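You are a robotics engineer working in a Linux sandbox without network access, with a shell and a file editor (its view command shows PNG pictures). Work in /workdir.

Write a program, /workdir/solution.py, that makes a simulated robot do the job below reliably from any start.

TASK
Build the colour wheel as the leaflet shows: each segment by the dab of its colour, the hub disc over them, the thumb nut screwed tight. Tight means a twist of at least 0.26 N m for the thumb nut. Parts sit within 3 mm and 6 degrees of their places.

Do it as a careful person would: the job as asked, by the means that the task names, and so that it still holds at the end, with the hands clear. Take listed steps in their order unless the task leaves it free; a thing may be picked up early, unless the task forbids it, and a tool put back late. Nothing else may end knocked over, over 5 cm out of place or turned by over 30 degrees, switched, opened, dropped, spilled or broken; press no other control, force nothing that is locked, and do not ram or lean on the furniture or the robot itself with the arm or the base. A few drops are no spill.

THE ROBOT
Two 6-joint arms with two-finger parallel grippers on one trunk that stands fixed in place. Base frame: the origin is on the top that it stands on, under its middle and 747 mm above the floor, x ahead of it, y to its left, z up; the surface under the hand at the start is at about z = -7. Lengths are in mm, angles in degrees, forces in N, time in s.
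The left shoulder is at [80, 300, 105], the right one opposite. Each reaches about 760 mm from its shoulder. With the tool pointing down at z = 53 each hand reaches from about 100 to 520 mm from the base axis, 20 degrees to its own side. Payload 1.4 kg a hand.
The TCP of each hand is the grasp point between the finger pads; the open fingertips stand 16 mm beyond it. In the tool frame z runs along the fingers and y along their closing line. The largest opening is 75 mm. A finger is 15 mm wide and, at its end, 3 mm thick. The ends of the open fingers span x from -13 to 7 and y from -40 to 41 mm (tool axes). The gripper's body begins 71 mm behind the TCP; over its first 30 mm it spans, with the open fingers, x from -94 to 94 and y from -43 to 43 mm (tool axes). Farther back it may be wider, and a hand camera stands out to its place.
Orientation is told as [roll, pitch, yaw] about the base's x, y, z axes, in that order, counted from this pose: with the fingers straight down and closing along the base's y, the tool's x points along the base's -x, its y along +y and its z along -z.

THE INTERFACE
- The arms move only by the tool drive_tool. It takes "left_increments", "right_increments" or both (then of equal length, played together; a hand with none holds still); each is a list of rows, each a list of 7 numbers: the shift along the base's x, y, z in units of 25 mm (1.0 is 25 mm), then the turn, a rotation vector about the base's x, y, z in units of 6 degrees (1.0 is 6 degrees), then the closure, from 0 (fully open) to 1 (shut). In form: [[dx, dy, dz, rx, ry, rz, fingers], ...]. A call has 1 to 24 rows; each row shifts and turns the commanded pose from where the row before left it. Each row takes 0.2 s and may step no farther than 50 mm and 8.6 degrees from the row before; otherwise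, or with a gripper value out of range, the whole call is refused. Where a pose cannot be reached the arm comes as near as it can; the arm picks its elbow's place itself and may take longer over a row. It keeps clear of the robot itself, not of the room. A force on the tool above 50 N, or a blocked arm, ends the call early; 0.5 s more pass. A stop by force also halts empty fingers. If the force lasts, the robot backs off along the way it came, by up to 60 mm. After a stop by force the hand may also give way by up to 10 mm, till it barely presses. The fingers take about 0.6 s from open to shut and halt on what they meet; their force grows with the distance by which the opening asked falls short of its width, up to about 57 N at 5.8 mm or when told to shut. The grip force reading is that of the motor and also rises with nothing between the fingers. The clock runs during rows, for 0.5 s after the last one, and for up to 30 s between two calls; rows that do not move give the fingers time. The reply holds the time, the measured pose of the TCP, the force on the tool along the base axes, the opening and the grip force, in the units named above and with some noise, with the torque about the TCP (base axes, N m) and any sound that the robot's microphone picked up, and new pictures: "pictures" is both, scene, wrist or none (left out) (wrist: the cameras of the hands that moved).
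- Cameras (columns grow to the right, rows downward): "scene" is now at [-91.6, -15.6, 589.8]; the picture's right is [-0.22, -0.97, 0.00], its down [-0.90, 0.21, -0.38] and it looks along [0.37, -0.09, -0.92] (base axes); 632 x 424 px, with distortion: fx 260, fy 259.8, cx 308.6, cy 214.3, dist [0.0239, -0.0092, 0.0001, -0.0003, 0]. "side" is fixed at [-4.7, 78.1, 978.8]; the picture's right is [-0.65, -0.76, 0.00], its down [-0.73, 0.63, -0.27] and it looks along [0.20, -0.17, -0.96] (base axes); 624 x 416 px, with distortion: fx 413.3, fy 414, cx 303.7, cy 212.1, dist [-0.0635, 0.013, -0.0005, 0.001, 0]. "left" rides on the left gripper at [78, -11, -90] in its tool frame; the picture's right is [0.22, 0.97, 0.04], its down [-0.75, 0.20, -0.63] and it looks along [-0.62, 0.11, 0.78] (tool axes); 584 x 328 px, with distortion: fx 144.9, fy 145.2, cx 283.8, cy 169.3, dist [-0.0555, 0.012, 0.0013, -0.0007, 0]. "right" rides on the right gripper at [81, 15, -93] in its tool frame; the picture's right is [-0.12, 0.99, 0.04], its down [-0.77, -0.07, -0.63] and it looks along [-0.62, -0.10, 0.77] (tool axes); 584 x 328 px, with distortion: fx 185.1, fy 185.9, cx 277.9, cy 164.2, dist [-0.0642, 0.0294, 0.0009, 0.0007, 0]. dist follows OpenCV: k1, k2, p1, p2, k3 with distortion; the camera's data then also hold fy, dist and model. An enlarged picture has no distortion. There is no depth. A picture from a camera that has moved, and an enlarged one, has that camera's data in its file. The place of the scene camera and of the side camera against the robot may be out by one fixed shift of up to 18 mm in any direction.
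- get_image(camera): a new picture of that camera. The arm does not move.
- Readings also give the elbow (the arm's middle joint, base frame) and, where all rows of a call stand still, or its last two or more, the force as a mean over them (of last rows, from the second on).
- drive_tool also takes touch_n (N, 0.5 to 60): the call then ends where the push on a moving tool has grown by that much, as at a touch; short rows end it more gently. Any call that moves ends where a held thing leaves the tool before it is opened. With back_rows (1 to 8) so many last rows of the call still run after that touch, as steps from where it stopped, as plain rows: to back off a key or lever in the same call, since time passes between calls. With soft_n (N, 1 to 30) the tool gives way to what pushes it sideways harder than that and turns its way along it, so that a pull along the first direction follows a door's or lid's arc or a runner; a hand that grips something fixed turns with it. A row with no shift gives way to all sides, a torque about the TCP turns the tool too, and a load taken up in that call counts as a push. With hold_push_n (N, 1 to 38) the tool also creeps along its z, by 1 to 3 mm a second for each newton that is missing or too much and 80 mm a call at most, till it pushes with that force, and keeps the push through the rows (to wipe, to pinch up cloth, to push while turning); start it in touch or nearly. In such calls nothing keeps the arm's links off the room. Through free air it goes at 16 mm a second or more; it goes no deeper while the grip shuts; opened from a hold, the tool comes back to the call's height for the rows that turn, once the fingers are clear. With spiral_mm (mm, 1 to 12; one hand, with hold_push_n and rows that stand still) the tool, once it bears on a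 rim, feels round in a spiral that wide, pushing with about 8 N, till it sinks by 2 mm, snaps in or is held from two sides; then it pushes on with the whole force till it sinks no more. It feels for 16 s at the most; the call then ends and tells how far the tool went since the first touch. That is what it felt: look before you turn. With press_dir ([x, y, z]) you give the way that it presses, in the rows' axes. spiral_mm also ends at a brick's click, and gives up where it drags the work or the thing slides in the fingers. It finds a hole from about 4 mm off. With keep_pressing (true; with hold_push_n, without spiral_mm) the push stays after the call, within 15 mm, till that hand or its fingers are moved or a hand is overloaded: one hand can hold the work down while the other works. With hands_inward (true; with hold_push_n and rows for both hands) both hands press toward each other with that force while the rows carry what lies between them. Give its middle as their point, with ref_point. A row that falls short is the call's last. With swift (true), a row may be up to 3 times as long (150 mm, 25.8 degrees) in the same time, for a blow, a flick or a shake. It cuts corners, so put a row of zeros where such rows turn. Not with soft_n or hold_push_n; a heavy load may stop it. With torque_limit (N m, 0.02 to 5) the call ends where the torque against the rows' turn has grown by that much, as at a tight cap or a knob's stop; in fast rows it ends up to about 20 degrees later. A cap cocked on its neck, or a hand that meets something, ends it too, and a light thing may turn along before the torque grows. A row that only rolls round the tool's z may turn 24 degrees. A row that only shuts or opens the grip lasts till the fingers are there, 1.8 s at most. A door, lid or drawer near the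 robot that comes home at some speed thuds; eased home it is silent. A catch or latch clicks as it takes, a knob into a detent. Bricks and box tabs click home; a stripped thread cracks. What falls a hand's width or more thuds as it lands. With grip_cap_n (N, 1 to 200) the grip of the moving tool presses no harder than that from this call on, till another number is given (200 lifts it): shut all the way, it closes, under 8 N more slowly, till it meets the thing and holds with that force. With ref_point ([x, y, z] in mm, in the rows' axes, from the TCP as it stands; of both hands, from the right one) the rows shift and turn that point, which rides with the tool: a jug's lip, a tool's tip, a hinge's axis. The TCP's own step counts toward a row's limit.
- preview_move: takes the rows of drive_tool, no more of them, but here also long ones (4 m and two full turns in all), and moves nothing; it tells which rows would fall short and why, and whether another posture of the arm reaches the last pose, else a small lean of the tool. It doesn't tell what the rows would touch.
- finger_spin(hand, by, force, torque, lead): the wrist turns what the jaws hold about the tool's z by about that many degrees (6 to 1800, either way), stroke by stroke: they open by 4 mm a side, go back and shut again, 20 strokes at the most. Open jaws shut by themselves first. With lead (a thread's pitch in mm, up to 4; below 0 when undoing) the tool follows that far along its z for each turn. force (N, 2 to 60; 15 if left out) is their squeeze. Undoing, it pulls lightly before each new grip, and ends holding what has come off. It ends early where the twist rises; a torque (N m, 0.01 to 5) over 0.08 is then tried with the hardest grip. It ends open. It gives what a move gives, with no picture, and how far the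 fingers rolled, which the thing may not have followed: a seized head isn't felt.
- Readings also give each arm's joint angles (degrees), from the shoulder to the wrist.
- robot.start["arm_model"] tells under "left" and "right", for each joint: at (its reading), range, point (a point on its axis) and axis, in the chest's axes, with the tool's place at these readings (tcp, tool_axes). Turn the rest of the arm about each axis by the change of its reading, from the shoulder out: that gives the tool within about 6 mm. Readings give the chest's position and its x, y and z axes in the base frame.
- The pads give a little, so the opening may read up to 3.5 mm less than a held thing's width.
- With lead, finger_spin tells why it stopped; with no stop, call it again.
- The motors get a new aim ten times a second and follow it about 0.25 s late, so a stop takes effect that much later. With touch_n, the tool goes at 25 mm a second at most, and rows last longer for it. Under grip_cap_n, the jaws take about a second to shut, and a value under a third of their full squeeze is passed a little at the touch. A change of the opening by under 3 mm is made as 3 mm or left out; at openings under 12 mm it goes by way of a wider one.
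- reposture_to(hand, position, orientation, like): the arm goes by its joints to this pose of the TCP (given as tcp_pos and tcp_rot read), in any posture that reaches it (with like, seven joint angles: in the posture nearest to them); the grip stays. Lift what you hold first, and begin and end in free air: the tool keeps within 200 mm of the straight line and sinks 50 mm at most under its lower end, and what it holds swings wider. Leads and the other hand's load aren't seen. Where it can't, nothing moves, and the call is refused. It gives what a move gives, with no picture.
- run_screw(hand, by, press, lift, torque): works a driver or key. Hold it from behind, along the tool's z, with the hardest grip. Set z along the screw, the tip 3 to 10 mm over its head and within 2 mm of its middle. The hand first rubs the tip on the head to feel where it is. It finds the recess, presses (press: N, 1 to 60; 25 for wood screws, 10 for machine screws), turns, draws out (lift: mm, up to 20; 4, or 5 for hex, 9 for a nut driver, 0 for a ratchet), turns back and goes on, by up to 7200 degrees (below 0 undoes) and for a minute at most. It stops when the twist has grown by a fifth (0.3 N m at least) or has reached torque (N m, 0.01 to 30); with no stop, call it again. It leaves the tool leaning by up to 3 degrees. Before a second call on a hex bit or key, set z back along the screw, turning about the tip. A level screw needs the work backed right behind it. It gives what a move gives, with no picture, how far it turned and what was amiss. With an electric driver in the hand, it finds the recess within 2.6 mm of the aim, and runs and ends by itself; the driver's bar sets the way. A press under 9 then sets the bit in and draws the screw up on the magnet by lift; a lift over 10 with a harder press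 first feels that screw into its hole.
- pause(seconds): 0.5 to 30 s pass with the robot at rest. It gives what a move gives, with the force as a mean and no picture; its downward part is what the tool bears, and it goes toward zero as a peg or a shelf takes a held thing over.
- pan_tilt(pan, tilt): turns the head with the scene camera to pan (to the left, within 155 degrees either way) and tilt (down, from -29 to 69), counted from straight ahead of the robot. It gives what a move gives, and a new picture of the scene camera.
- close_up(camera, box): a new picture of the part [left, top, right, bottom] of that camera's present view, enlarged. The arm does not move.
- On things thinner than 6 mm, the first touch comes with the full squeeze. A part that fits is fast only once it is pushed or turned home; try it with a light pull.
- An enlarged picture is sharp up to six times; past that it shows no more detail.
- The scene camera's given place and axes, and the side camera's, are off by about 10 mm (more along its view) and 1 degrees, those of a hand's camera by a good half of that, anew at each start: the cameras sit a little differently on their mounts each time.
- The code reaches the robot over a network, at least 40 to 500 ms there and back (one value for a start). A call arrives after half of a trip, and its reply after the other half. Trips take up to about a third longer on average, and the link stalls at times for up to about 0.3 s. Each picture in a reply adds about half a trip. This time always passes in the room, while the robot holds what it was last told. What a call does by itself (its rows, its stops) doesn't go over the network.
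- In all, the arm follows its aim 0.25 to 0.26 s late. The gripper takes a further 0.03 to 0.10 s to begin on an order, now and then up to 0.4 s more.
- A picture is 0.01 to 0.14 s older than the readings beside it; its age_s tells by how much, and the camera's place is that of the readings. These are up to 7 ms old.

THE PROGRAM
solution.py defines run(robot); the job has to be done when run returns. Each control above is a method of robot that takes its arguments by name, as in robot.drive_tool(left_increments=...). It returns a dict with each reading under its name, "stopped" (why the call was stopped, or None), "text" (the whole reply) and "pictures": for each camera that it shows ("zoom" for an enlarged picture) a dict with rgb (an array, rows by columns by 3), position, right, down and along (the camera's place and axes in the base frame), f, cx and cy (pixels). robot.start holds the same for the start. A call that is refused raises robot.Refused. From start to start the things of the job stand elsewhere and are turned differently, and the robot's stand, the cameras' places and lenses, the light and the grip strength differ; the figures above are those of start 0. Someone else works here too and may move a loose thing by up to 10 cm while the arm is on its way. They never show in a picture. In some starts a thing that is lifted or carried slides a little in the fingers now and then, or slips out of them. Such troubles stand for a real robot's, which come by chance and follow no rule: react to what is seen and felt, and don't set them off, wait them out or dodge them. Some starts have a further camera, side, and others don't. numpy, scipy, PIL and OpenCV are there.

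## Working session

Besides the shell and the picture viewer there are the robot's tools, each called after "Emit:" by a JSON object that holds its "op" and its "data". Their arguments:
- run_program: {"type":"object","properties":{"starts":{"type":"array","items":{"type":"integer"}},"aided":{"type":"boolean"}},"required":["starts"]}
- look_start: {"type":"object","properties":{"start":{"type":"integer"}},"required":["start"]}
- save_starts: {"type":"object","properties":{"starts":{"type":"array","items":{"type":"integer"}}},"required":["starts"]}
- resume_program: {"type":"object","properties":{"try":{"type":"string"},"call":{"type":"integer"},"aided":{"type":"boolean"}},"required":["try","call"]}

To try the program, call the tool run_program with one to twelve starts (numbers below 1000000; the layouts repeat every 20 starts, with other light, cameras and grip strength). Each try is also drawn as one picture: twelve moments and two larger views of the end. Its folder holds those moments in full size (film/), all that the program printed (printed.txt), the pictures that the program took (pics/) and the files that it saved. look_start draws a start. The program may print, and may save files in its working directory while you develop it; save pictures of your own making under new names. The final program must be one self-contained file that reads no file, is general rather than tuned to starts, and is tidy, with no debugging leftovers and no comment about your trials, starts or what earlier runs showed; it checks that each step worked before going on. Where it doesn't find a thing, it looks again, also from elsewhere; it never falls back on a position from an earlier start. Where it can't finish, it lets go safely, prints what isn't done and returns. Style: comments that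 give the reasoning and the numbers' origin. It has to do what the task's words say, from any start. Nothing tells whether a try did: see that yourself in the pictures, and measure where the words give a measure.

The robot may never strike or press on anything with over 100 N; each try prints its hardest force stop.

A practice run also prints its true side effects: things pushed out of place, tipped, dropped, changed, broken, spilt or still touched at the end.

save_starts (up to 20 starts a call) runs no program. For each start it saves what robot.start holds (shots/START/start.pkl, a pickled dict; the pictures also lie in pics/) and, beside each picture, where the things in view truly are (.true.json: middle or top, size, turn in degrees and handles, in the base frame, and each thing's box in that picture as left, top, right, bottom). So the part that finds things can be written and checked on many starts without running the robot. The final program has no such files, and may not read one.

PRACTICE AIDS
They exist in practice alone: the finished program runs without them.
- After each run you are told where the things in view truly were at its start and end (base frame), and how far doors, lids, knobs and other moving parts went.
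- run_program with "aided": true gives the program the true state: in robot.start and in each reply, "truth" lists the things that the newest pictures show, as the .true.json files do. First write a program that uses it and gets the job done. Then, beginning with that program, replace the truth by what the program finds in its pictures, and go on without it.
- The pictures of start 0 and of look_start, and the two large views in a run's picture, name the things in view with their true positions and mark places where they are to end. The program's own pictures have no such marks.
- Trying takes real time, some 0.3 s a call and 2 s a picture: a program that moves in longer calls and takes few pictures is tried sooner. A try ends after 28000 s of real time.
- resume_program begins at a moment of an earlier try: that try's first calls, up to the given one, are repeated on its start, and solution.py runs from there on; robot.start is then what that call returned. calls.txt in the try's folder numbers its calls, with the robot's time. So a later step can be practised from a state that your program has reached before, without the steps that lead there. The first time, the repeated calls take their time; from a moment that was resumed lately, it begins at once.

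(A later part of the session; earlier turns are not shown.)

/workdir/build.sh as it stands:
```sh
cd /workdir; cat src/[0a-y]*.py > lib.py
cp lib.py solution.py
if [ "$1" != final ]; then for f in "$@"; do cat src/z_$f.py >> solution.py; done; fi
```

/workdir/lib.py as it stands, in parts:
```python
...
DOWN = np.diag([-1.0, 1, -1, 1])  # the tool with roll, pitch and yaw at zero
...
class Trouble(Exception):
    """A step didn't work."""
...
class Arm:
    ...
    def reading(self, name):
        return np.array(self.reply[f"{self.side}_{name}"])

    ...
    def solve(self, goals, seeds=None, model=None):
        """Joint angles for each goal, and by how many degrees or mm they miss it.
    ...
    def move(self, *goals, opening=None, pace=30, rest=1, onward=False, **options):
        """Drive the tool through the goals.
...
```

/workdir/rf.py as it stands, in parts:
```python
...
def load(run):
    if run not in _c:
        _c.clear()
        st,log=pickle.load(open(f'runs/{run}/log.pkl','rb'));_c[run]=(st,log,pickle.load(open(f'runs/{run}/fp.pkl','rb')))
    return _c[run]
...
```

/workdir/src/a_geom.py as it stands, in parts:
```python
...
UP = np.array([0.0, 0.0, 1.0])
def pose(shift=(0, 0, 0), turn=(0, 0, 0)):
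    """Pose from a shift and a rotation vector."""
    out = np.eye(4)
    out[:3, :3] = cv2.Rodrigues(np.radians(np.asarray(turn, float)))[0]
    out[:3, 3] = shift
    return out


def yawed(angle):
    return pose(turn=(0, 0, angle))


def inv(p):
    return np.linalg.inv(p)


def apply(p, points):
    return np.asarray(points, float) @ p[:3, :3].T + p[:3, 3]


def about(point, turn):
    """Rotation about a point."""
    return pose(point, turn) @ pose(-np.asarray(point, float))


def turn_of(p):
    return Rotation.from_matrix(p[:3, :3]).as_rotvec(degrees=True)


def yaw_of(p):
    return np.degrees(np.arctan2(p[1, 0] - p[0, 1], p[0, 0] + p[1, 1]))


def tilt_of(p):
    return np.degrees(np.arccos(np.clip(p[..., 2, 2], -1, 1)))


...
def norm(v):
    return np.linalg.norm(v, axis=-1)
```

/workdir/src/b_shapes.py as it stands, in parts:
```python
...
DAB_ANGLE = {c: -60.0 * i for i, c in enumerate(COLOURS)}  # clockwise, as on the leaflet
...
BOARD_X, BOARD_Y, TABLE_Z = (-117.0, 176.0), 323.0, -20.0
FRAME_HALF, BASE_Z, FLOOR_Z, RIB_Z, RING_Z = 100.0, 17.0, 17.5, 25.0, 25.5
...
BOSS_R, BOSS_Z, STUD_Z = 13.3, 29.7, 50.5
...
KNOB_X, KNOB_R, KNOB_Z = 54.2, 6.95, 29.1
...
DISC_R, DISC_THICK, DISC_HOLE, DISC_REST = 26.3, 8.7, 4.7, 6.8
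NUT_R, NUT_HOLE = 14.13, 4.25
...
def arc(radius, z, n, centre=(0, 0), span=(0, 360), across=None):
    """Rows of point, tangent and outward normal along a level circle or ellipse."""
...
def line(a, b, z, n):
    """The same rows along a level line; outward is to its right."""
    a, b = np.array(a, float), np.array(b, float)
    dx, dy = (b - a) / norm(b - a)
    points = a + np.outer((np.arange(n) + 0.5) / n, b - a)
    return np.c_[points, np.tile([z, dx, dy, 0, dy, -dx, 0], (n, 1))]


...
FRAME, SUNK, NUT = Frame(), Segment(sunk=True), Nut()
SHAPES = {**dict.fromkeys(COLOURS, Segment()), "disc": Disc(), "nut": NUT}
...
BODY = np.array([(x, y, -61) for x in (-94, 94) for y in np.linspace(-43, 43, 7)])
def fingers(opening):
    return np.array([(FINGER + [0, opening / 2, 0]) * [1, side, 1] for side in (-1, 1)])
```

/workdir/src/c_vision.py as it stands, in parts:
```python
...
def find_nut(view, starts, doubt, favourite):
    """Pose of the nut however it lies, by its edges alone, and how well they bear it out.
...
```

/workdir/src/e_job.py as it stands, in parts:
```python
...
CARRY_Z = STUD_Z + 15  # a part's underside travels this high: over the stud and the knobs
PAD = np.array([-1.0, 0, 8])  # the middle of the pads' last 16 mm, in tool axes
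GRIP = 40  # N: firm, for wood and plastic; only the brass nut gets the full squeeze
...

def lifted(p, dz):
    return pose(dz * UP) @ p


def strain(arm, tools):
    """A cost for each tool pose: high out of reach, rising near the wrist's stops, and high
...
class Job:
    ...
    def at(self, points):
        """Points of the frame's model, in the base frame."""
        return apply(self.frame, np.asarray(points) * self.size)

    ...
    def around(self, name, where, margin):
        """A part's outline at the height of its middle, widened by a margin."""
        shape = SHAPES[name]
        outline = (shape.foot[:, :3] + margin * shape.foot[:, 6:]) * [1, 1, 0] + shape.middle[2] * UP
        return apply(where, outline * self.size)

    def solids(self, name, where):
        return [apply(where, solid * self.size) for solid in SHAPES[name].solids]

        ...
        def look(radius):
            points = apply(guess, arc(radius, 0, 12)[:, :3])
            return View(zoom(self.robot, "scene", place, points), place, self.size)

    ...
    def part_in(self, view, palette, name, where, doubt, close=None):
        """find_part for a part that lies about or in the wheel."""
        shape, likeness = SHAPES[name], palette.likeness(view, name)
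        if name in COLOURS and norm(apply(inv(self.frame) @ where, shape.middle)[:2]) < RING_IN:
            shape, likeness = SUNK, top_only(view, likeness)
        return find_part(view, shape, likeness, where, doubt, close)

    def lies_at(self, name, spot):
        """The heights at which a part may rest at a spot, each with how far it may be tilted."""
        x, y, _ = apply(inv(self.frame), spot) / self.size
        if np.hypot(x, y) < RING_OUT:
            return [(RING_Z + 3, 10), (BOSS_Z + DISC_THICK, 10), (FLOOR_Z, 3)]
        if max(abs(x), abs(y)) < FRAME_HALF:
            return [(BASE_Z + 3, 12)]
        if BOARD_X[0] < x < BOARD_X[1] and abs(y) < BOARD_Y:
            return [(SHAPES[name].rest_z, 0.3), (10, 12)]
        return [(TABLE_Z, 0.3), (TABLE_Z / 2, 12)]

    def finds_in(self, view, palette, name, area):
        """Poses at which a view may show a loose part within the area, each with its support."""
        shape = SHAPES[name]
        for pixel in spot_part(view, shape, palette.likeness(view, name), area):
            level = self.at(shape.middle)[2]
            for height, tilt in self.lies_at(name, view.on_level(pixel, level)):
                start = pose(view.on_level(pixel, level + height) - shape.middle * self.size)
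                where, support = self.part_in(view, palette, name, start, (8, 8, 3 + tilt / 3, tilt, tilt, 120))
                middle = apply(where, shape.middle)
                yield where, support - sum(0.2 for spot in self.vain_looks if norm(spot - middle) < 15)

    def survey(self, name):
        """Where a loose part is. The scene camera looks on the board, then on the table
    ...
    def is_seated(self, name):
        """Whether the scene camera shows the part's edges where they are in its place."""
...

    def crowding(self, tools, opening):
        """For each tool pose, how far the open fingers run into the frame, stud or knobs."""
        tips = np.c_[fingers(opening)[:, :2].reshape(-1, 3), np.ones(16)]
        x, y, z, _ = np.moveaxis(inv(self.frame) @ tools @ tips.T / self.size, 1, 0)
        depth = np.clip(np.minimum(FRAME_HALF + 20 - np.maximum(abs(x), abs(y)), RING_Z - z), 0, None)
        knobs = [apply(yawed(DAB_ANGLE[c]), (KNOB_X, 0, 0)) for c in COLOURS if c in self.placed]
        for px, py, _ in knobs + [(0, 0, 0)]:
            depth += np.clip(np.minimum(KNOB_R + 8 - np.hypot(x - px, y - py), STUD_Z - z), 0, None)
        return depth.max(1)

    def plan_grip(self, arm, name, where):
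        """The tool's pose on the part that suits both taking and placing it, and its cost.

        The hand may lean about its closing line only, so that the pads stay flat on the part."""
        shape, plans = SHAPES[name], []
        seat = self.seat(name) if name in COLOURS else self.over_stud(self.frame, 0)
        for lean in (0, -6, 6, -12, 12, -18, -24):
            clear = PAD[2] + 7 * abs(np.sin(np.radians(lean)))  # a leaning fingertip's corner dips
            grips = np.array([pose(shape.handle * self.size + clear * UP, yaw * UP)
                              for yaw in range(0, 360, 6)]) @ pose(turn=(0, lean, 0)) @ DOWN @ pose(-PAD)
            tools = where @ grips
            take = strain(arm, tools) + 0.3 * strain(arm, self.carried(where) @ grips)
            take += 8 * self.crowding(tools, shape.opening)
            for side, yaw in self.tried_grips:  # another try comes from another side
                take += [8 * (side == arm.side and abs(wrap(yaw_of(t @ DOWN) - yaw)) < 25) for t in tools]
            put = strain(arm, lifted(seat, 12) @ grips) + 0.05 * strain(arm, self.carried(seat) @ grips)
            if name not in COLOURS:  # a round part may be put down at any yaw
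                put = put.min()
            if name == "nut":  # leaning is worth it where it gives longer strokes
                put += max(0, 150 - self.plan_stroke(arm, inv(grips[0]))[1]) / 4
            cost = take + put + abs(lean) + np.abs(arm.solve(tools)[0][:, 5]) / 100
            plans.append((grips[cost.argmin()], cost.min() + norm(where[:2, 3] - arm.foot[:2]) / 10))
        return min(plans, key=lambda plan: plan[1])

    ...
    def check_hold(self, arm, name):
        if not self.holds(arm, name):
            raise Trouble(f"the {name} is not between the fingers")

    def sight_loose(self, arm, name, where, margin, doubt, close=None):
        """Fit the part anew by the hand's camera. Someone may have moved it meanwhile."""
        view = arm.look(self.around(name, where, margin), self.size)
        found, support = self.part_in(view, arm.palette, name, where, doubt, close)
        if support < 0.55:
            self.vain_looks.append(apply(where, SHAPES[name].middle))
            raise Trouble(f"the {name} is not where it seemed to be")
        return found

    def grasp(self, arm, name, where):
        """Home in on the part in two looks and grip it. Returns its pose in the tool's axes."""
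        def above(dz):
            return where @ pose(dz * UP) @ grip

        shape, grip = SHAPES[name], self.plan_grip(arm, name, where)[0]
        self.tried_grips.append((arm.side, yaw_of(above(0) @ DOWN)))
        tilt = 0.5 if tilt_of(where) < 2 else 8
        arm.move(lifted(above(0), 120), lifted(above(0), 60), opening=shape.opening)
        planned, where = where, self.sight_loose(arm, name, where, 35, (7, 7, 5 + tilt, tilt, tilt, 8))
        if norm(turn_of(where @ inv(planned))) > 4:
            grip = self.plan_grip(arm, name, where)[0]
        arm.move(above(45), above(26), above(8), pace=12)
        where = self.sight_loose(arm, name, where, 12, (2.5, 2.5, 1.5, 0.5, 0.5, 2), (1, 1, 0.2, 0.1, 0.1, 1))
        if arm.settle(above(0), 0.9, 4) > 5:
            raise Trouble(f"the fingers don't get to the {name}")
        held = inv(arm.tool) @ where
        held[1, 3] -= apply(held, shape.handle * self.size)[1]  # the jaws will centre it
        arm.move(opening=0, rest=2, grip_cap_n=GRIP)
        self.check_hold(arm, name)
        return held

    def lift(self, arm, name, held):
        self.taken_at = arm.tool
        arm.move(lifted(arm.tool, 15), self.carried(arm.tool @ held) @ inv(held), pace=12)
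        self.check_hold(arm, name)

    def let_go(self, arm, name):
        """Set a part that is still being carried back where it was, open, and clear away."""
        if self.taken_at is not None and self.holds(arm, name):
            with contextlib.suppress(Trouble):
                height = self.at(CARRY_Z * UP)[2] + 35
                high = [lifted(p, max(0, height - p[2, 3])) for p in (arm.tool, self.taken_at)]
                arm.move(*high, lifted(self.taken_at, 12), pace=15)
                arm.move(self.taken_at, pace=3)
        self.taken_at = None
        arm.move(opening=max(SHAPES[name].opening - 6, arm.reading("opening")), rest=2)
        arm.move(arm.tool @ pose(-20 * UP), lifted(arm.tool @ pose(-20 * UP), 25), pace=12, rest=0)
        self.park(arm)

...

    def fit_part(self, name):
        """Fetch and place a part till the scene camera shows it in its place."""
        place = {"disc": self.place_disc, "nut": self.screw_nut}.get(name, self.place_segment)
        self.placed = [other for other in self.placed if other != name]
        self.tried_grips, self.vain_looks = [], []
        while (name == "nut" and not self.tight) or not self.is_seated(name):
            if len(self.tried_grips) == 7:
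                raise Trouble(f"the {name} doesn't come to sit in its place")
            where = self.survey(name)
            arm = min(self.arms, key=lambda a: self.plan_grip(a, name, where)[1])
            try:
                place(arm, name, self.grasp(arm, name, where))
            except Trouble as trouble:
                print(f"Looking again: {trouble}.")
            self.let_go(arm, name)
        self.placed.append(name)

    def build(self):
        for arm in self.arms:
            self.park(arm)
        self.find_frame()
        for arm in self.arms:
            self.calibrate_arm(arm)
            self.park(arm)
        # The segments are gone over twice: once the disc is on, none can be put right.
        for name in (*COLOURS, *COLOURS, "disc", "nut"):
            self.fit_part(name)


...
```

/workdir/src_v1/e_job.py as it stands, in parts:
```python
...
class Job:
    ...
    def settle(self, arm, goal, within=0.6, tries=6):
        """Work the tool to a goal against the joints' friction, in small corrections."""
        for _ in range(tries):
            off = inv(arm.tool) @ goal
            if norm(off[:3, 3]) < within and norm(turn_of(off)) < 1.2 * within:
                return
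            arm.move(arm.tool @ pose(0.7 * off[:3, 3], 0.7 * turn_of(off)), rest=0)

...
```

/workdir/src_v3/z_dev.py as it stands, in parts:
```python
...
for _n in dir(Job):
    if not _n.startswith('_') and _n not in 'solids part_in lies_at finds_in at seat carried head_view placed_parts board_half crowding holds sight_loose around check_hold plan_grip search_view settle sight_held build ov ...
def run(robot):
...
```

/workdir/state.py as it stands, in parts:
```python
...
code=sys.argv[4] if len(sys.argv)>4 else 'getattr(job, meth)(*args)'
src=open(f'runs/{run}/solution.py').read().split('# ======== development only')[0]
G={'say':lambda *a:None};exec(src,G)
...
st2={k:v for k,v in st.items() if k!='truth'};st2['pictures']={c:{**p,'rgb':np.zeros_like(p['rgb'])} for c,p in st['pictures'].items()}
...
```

```bash
cd /workdir && python - <<'E'
p='src/e_job.py'; s=open(p).read()
def rep(a,b):
    global s
    assert s.count(a)==1,a
    s=s.replace(a,b)
rep('''        if BOARD_X[0] < x < BOARD_X[1] and abs(y) < BOARD_Y:
            return [(SHAPES[name].rest_z, 0.3), (10, 12)]
        return [(TABLE_Z, 0.3), (TABLE_Z / 2, 12)]
''','''        on_board = BOARD_X[0] < x < BOARD_X[1] and abs(y) < BOARD_Y
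        flat, propped = (SHAPES[name].rest_z, 10) if on_board else (TABLE_Z, TABLE_Z / 2)
        return [(flat, 0.3)] if name == "nut" else [(flat, 0.3), (propped, 12)]
''')
rep('''                where, support = self.part_in(view, palette, name, start, (8, 8, 3 + tilt / 3, tilt, tilt, 120))
''','''                doubt = (8, 8, 1 if name == "nut" else 3 + tilt / 3, tilt, tilt, 120)
                where, support = self.part_in(view, palette, name, start, doubt)
''')
a=s.index('    def crowding(');b=s.index('    def plan_grip(')
s=s[:a]+'''    def crowding(self, tools, opening):
        """For each tool pose, how far the open hand runs into the board or what stands on it."""
        hand = np.vstack([fingers(opening)[:, :2].reshape(-1, 3), BODY])
        x, y, z, _ = np.moveaxis(inv(self.frame) @ tools @ np.c_[hand, np.ones(len(hand))].T / self.size, 1, 0)
        depths = [-z, np.minimum(FRAME_HALF + 20 - np.maximum(abs(x), abs(y)), RING_Z - z)]
        posts = [(apply(yawed(DAB_ANGLE[c]), (KNOB_X, 0, 0)), KNOB_R + 8, STUD_Z)
                 for c in COLOURS if c in self.placed]
        posts += [((0, 0), KNOB_R + 8, STUD_Z), ((0, 0), DISC_R + 3, BOSS_Z + ("disc" in self.placed) * DISC_THICK)]
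        depths += [np.minimum(radius - np.hypot(x - at[0], y - at[1]), top - z) for at, radius, top in posts]
        return np.clip(depths, 0, None).sum(0).max(1)

'''+s[b:]
a=s.index('    def sight_loose(');b=s.index('    def lift(')
s=s[:a]+'''    def sight_loose(self, arm, name, where, margin, doubt, close=None):
        """Fit the part anew by the hand's camera. Someone may have moved it meanwhile."""
        view = arm.look(self.around(name, where, margin), self.size)
        found, support = self.part_in(view, arm.palette, name, where, doubt, close)
        if name == "nut":
            turns = [(0, 0, 0)] if close else NUT_LIES
            starts = [where @ about(NUT.middle * self.size, turn) for turn in turns]
            found, support = find_nut(view, starts, doubt, (found, support))
        if support < 0.55:
            self.vain_looks.append(apply(where, SHAPES[name].middle))
            raise Trouble(f"the {name} is not where it seemed to be")
        return found

    def inspect(self, arm, name, where):
        """A first look at the part from above, with the hand turned ready to take it."""
        tool = where @ self.plan_grip(arm, name, where)[0]
        self.tried_grips.append((arm.side, yaw_of(tool @ DOWN)))
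        arm.move(lifted(tool, 120), lifted(tool, 60), opening=SHAPES[name].opening)
        tilt = 0.5 if tilt_of(where) < 2 else 8
        return self.sight_loose(arm, name, where, 35, (7, 7, 5 + tilt, tilt, tilt, 8))

    def grasp(self, arm, name, where, grip):
        """Come down on the part, look again, and grip it. Returns its pose in the tool's axes."""
        arm.move(*[lifted(where @ grip, dz) for dz in (45, 26, 8)], pace=12)
        where = self.sight_loose(arm, name, where, 12, (2.5, 2.5, 1.5, 0.5, 0.5, 2), (1, 1, 0.2, 0.1, 0.1, 1))
        if arm.settle(where @ grip, 0.9, 4) > 5:
            raise Trouble(f"the fingers don't get to the {name}")
        held = inv(arm.tool) @ where
        held[1, 3] -= apply(held, SHAPES[name].handle * self.size)[1]  # the jaws will centre it
        arm.move(opening=0, rest=2, grip_cap_n=GRIP)
        self.check_hold(arm, name)
        return held

'''+s[b:]
open(p,'w').write(s)
E
grep -n "tried_grips" src/e_job.py; python - <<'E'
import pickle
st,LOG=pickle.load(open('/workdir/runs/019_start67/log.pkl','rb'))
print(st['arm_model']['right']['range'])
E
```

```text
40:        self.tried_grips = []  # arm and yaw of the grips that didn't get the present part home
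239:            for side, yaw in self.tried_grips:  # another try comes from another side
274:        self.tried_grips.append((arm.side, yaw_of(tool @ DOWN)))
456:        self.tried_grips, self.vain_looks = [], []
458:            if len(self.tried_grips) == 7:
[[-148.0, 173.0], [-88.0, 118.0], [0.0, 0.0], [2.0, 175.0], [-88.0, 88.0], [2.0, 178.0], [-118.0, 118.0]]
```

```bash
cd /workdir && python - <<'E'
p='src/e_job.py'; s=open(p).read()
def rep(a,b):
    global s
    assert s.count(a)==1,a
    s=s.replace(a,b)
rep('''        view = arm.look(self.around(name, where, margin), self.size)
        found,''','''        middle = apply(where, SHAPES[name].middle * self.size)
        level = pose(middle, yaw_of(where) * UP) @ pose(-SHAPES[name].middle * self.size)
        view = arm.look(self.around(name, level, margin), self.size)
        found,''')
rep('''            turns = [(0, 0, 0)] if close else NUT_LIES
            starts = [where @ about(NUT.middle * self.size, turn) for turn in turns]
''','''            starts = [where] if close else [about(middle, turn) @ level for turn in NUT_LIES]
''')
rep("self.vain_looks.append(apply(where, SHAPES[name].middle))","self.vain_looks.append(middle)")
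rep('''    def inspect(self, arm, name, where):
        """A first look at the part from above, with the hand turned ready to take it."""
        tool = where @ self.plan_grip(arm, name, where)[0]
''','''    def inspect(self, arm, name, where, grip):
        """A first look at the part from above, with the hand turned ready to take it."""
        tool = where @ grip
''')
rep('''    def let_go(self''','''    def stand_up(self, arm, where):
        """Take a fallen nut to a clear spot of the board, and turn it upright on the way.

        The hand leans one way to take it and the other way to set it down. Its body
        allows 40 degrees each way, so a nut that is upside down needs two goes."""
        def effort(tools):
            return strain(arm, tools) + 8 * self.crowding(tools, NUT.opening) + tilt_of(tools @ DOWN) / 20

        leaning = np.array([yawed(yaw) @ pose(turn=(0, lean, 0)) @ DOWN @ pose(-PAD)
                            for yaw in range(0, 360, 6) for lean in range(-40, 41, 10)])
        low = self.solids("nut", where)[0][:, 2].min()
        tools = pose((*apply(where, NUT.middle * self.size)[:2], low + NUT_R)) @ leaning
        askew = 57.3 * np.abs(tools[:, :3, 1] @ where[:3, 2])  # of the pads against the head's flats
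        take = tools[np.argmin(effort(tools) + 2 * askew + np.maximum(tilt_of(DOWN @ inv(tools) @ where), 30))]
        held = self.grasp(arm, "nut", where, inv(where) @ take)
        self.taken_at = arm.tool
        tools = pose(self.at((SPOTX, SPOTY * np.sign(arm.foot[1]), 0))) @ leaning
        tools[:, 2, 3] += [self.frame[2, 3] - self.solids("nut", tool @ held)[0][:, 2].min() for tool in tools]
        cost = effort(tools).reshape(-1, 9)
        cost += np.minimum(cost[:, ::-1], 8)  # a second go will lean the other way
        put = tools[np.argmin(cost.ravel() + tilt_of(tools @ held))]
        self.carry_to(arm, put)
        self.check_hold(arm, "nut")
        self.taken_at = None

    def carry_to(self, arm, tool):
        """Up, across above everything on the board, and gently down."""
        height = self.at(CARRY_Z * UP)[2] + 35
        arm.move(*[lifted(p, max(0, height - p[2, 3])) for p in (arm.tool, tool)], lifted(tool, 12), pace=15)
        arm.move(tool, pace=3)

    def let_go(self''')
rep('''                height = self.at(CARRY_Z * UP)[2] + 35
                high = [lifted(p, max(0, height - p[2, 3])) for p in (arm.tool, self.taken_at)]
                arm.move(*high, lifted(self.taken_at, 12), pace=15)
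                arm.move(self.taken_at, pace=3)
''','''                self.carry_to(arm, self.taken_at)
''')
rep('''

def lifted(''','''# Turns from upright at which a fallen nut is looked for, about 30 degrees apart.
NUT_LIES = np.vstack([arc(tilt, 0, count)[:, :3] for tilt, count in
                      zip(range(0, 181, 30), (1, 6, 10, 12, 10, 6, 1))])
SPOTX, SPOTY = 0, 255


def lifted(''')
a=s.index('    def fit_part(');b=s.index('    def build(')
s=s[:a]+'''    def attempt(self, arm, name, planned):
        grip = self.plan_grip(arm, name, planned)[0]
        where = self.inspect(arm, name, planned, grip)
        if name == "nut" and tilt_of(where) > 30:
            self.stand_up(arm, where)
            return
        if norm(turn_of(where @ inv(planned))) > 4:
            grip = self.plan_grip(arm, name, where)[0]
        place = {"disc": self.place_disc, "nut": self.screw_nut}.get(name, self.place_segment)
        place(arm, name, self.grasp(arm, name, where, grip))

    def fit_part(self, name):
        """Fetch and place a part till the scene camera shows it in its place."""
        self.placed = [other for other in self.placed if other != name]
        self.tried_grips, self.vain_looks = [], []
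        while (name == "nut" and not self.tight) or not self.is_seated(name):
            if len(self.tried_grips) == 10:
                raise Trouble(f"the {name} doesn't come to sit in its place")
            where = self.survey(name)
            arm = min(self.arms, key=lambda a: self.plan_grip(a, name, where)[1])
            try:
                self.attempt(arm, name, where)
            except Trouble as trouble:
                print(f"Looking again: {trouble}.")
            self.let_go(arm, name)
        self.placed.append(name)

'''+s[b:]
rep("arc(tilt, 0, count)[:, :3]","tilt * arc(1, 0, count)[:, :3]")
open(p,'w').write(s)
E
sed -i "s/ frame_in'.split()/ frame_in carry_to'.split()/" src/z_dev.py
sh build.sh dev drop; cat > n5.py <<'E'
from rf import *
import sys,time
st,log,_=load('019_start67')
class R: start=st
job=Job(R());job.placed=[*COLOURS,'disc']
out={}
def grasp(arm,name,where,grip):
    t=where@grip;out['take']=t;arm.joints=arm.solve([t])[0][0];return inv(grip)
job.grasp=grasp;job.check_hold=lambda *a:None
def carry(arm,t): out['put']=t
job.carry_to=carry
for spot in ((0,255),(40,255),(40,190),(140,170)):
  L.SPOTX,L.SPOTY=spot;rng=np.random.default_rng(1);print(spot)
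  for k in range(10):
    job.frame=pose((rng.uniform(238,330),rng.uniform(-80,80),15),(0,0,rng.uniform(-7,7)))
    c=job.at((rng.uniform(-50,140),-rng.uniform(140,260),0));t,a=180,rng.uniform(0,360);line=[]
    for go in range(5):
        w=pose(c,(0,0,a))@pose(turn=(0,t,0))@pose(-NUT.middle);w[2,3]+=15-job.solids('nut',w)[0][:,2].min()
        t0=time.time();job.stand_up(job.arms[1],w)
        n=out['put']@inv(out['take'])@w;r=tilt_of(n);a=np.degrees(np.arctan2(n[1,2],n[0,2]))+rng.normal()*10;c=apply(n,NUT.middle)
        line.append('%d(%d,%d)->%.0f'%(t,round(tilt_of(out['take']@DOWN)),round(tilt_of(out['put']@DOWN)),r))
        t=0 if r<30 else 54 if r<68 else 81 if r<108 else 180
        if t==0:break
    print('  ',job.frame[:2,3].round(),*line,'%.1fs'%(time.time()-t0))
E
python n5.py
```

```text
(0, 255)
   [285.  72.] 180(40,40)->100 81(40,40)->1 0.2s
   [289. -76.] 180(40,40)->100 81(40,40)->2 0.2s
   [250. -16.] 180(40,40)->100 81(40,40)->1 0.2s
   [326.  36.] 180(40,40)->100 81(40,40)->2 0.2s
   [295.  44.] 180(40,40)->100 81(40,40)->2 0.2s
   [297.  56.] 180(40,40)->100 81(40,40)->1 0.1s
   [252.  51.] 180(40,40)->100 81(40,40)->1 0.1s
   [317.  58.] 180(40,40)->100 81(40,40)->3 0.1s
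   [315. -35.] 180(40,40)->100 81(40,40)->3 0.1s
   [320. -12.] 180(40,40)->100 81(40,40)->3 0.1s
(40, 255)
   [285.  72.] 180(40,40)->100 81(40,40)->1 0.1s
   [289. -76.] 180(40,40)->100 81(40,40)->2 0.1s
   [250. -16.] 180(40,40)->100 81(40,40)->1 0.1s
   [326.  36.] 180(40,40)->100 81(40,40)->2 0.1s
   [295.  44.] 180(40,40)->100 81(40,40)->2 0.1s
   [297.  56.] 180(40,40)->100 81(40,40)->1 0.1s
   [252.  51.] 180(40,40)->100 81(40,40)->1 0.1s
   [317.  58.] 180(40,40)->100 81(40,40)->3 0.2s
   [315. -35.] 180(40,40)->100 81(40,40)->3 0.1s
   [320. -12.] 180(40,40)->100 81(40,40)->3 0.1s
(40, 190)
   [285.  72.] 180(40,40)->100 81(20,40)->21 0.1s
   [289. -76.] 180(40,40)->100 81(30,40)->11 0.1s
   [250. -16.] 180(40,40)->100 81(30,40)->11 0.1s
   [326.  36.] 180(40,40)->100 81(10,40)->31 54(10,40)->4 0.1s
   [309.  18.] 180(40,40)->100 81(30,40)->11 0.1s
   [316.  15.] 180(40,40)->100 81(20,40)->21 0.1s
   [313.  29.] 180(40,40)->100 81(30,40)->11 0.1s
   [317.  60.] 180(40,40)->100 81(30,40)->12 0.1s
   [264. -46.] 180(40,40)->100 81(30,40)->11 0.1s
   [277.  14.] 180(40,40)->100 81(20,40)->21 0.2s
(140, 170)
   [285.  72.] 180(40,40)->100 81(10,40)->31 54(10,40)->4 0.1s
   [241.  41.] 180(40,40)->100 81(10,40)->31 54(30,20)->4 0.1s
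   [257. -38.] 180(40,40)->100 81(10,40)->31 54(20,30)->4 0.1s
   [263. -54.] 180(40,40)->100 81(30,40)->11 0.1s
   [322. -74.] 180(40,40)->100 81(10,40)->31 54(0,40)->14 0.1s
   [315.   2.] 180(40,40)->100 81(10,40)->31 54(0,40)->14 0.1s
   [312. -49.] 180(40,40)->100 81(10,40)->31 54(30,20)->4 0.1s
   [297.  35.] 180(40,40)->100 81(0,40)->41 54(0,40)->14 0.1s
   [282.  63.] 180(40,40)->100 81(30,40)->11 0.1s
   [319.  26.] 180(40,40)->100 81(30,40)->11 0.1s
```

```bash
cd /workdir && python - <<'E'
p='src/e_job.py'; s=open(p).read()
s=s.replace("SPOTX, SPOTY = 0, 255\n","").replace("(SPOTX, SPOTY * np.sign(arm.foot[1]), 0)","(20, 215 * np.sign(arm.foot[1]), 0)")
open(p,'w').write(s)
E
python state.py 020_start71 290 survey "job.tried_grips=[]; job.fit_part('nut')"
```

```text
Traceback (most recent call last):
  File "/workdir/state.py", line 20, in <module>
    try:G['run'](Fake())
        ~~~~~~~~^^^^^^^^
  File "<string>", line 1230, in run
  File "<string>", line 1224, in build
  File "<string>", line 1209, in fit_part
  File "<string>", line 1098, in place_segment
  File "<string>", line 1078, in is_down
NameError: name 'p6' is not defined
```

```bash
cd /workdir && sed -i "s/\.split('# ======== development only')\[0\]//" state.py && time python state.py 020_start71 290 survey "job.fit_part('nut')"
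```

```text
Looking again: injected drop.
Looking again: the red is not where it seemed to be.
.py", line 18, in hook
    return f0(job,*a)
  File "<string>", line 1290, in g
  File "<string>", line 918, in survey
  File "<string>", line 841, in head_view
  File "<string>", line 553, in zoom
  File "<string>", line 1250, in f
  File "/workdir/state.py", line 12, in f
    assert log[n[0]][0]==k,(n,k);n[0]+=1;return log[n[0]-1][2]
           ^^^^^^^^^^^^^^^
AssertionError: ([69], 'close_up')
Traceback (most recent call last):
  File "/workdir/state.py", line 25, in <module>
    blob=base64.b64encode(zlib.compress(pickle.dumps((st2,plain(job),[plain(a) for a in job.arms],[('arm',job.arms.index(a)) if isinstance(a,G['Arm']) else a for a in args]))))
                                                                ^^^
NameError: name 'job' is not defined

real	0m8.173s
user	0m10.165s
sys	0m0.222s
```

```bash
cd /workdir && cat > st2.sh <<'E'
# st2.sh RUN: go on with the nut from any moment at which both arms are parked
python state.py $1 0 fit_part "job.placed = [*COLOURS, 'disc']; [(a.take(now), setattr(a, 'closure', 1 - float(a.reading('opening')) / 76)) for a in job.arms]; job.fit_part('nut')"
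grep -E "^\[[0-9]+\] survey nut" runs/$1/trace.txt | tr '\n' ' '
E
sh st2.sh 020_start71
```

```text
resume at call 31
[282] survey nut [298] survey nut [338] survey nut [380] survey nut [388] survey nut [403] survey nut [418] survey nut 
```

Emit:
{"op": "resume_program", "data": {"try": "020_start71", "call": 298, "aided": true}}

```text
start 71: the program ran to its end; ended at 717 s after 160 calls; force stops 0; side effects: none; picture: runs/021_start71/film.png
truly, at the start (base frame, mm): red segment middle [371.0, 180.0, 34.0], turned -155.0 degrees; orange segment middle [215.0, -184.0, 34.0], turned -178.0 degrees; yellow segment middle [293.0, 293.0, 34.0], turned -137.0 degrees; green segment middle [247.0, 183.0, 34.0], turned 91.0 degrees; blue segment middle [266.0, -265.0, 34.0], turned -10.0 degrees; purple segment middle [323.0, -186.0, 34.0], turned -108.0 degrees; hub disc middle [421.0, 254.0, 30.0], turned 8.0 degrees; thumb nut middle [383.0, -243.0, 29.0], turned -38.0 degrees; teal paint pot middle [300.0, -456.0, 64.0], turned -150.0 degrees; round wax brush middle [155.0, -466.0, 78.0], turned -19.0 degrees; colour wheel work board middle [318.0, -2.0, 15.0], turned -94.0 degrees; colour wheel frame middle [289.0, 0.0, 44.0], turned -94.0 degrees; colour wheel leaflet middle [614.0, 25.0, 121.0], turned -95.0 degrees; teal t-shirt middle [524.0, -689.0, 34.0], its own corners (two of the hem, then the upper outer ends) [[445.0, -688.0, 4.0], [517.0, -685.0, 4.0], [566.0, -791.0, 4.0], [475.0, -608.0, 4.0]], the middle of its top edge [606.0, -717.0, 8.0], 20% lying open; wash basket middle [520.0, -698.0, 37.0], turned -94.0 degrees
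truly, at the end (base frame, mm): red segment middle [336.0, -4.0, 52.0], turned -95.0 degrees; orange segment middle [308.0, -43.0, 52.0], turned -155.0 degrees; yellow segment middle [262.0, -38.0, 52.0], turned 145.0 degrees; green segment middle [241.0, 4.0, 52.0], turned 85.0 degrees; blue segment middle [268.0, 43.0, 52.0], turned 25.0 degrees; purple segment middle [316.0, 39.0, 52.0], turned -35.0 degrees; hub disc middle [288.0, 1.0, 53.0], turned -36.0 degrees; thumb nut middle [289.0, 0.0, 68.0], turned 28.0 degrees; teal paint pot middle [301.0, -457.0, 64.0], turned -152.0 degrees; round wax brush middle [155.0, -466.0, 78.0], turned -19.0 degrees; colour wheel frame middle [289.0, 0.0, 44.0], turned -95.0 degrees; colour wheel work board middle [318.0, -2.0, 15.0], turned -94.0 degrees; folded teal t-shirt middle [92.0, -728.0, 29.0], turned -93.0 degrees; folded teal t-shirt middle [102.0, -724.0, 8.0], turned -95.0 degrees
Looking again: stopped in row 23 (right hand): the held thing left the tool; the commanded pose is now the measured one.
Looking again: the fingers don't get to the nut.
Looking again: the fingers don't get to the nut.
Looking again: the fingers don't get to the nut.
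```

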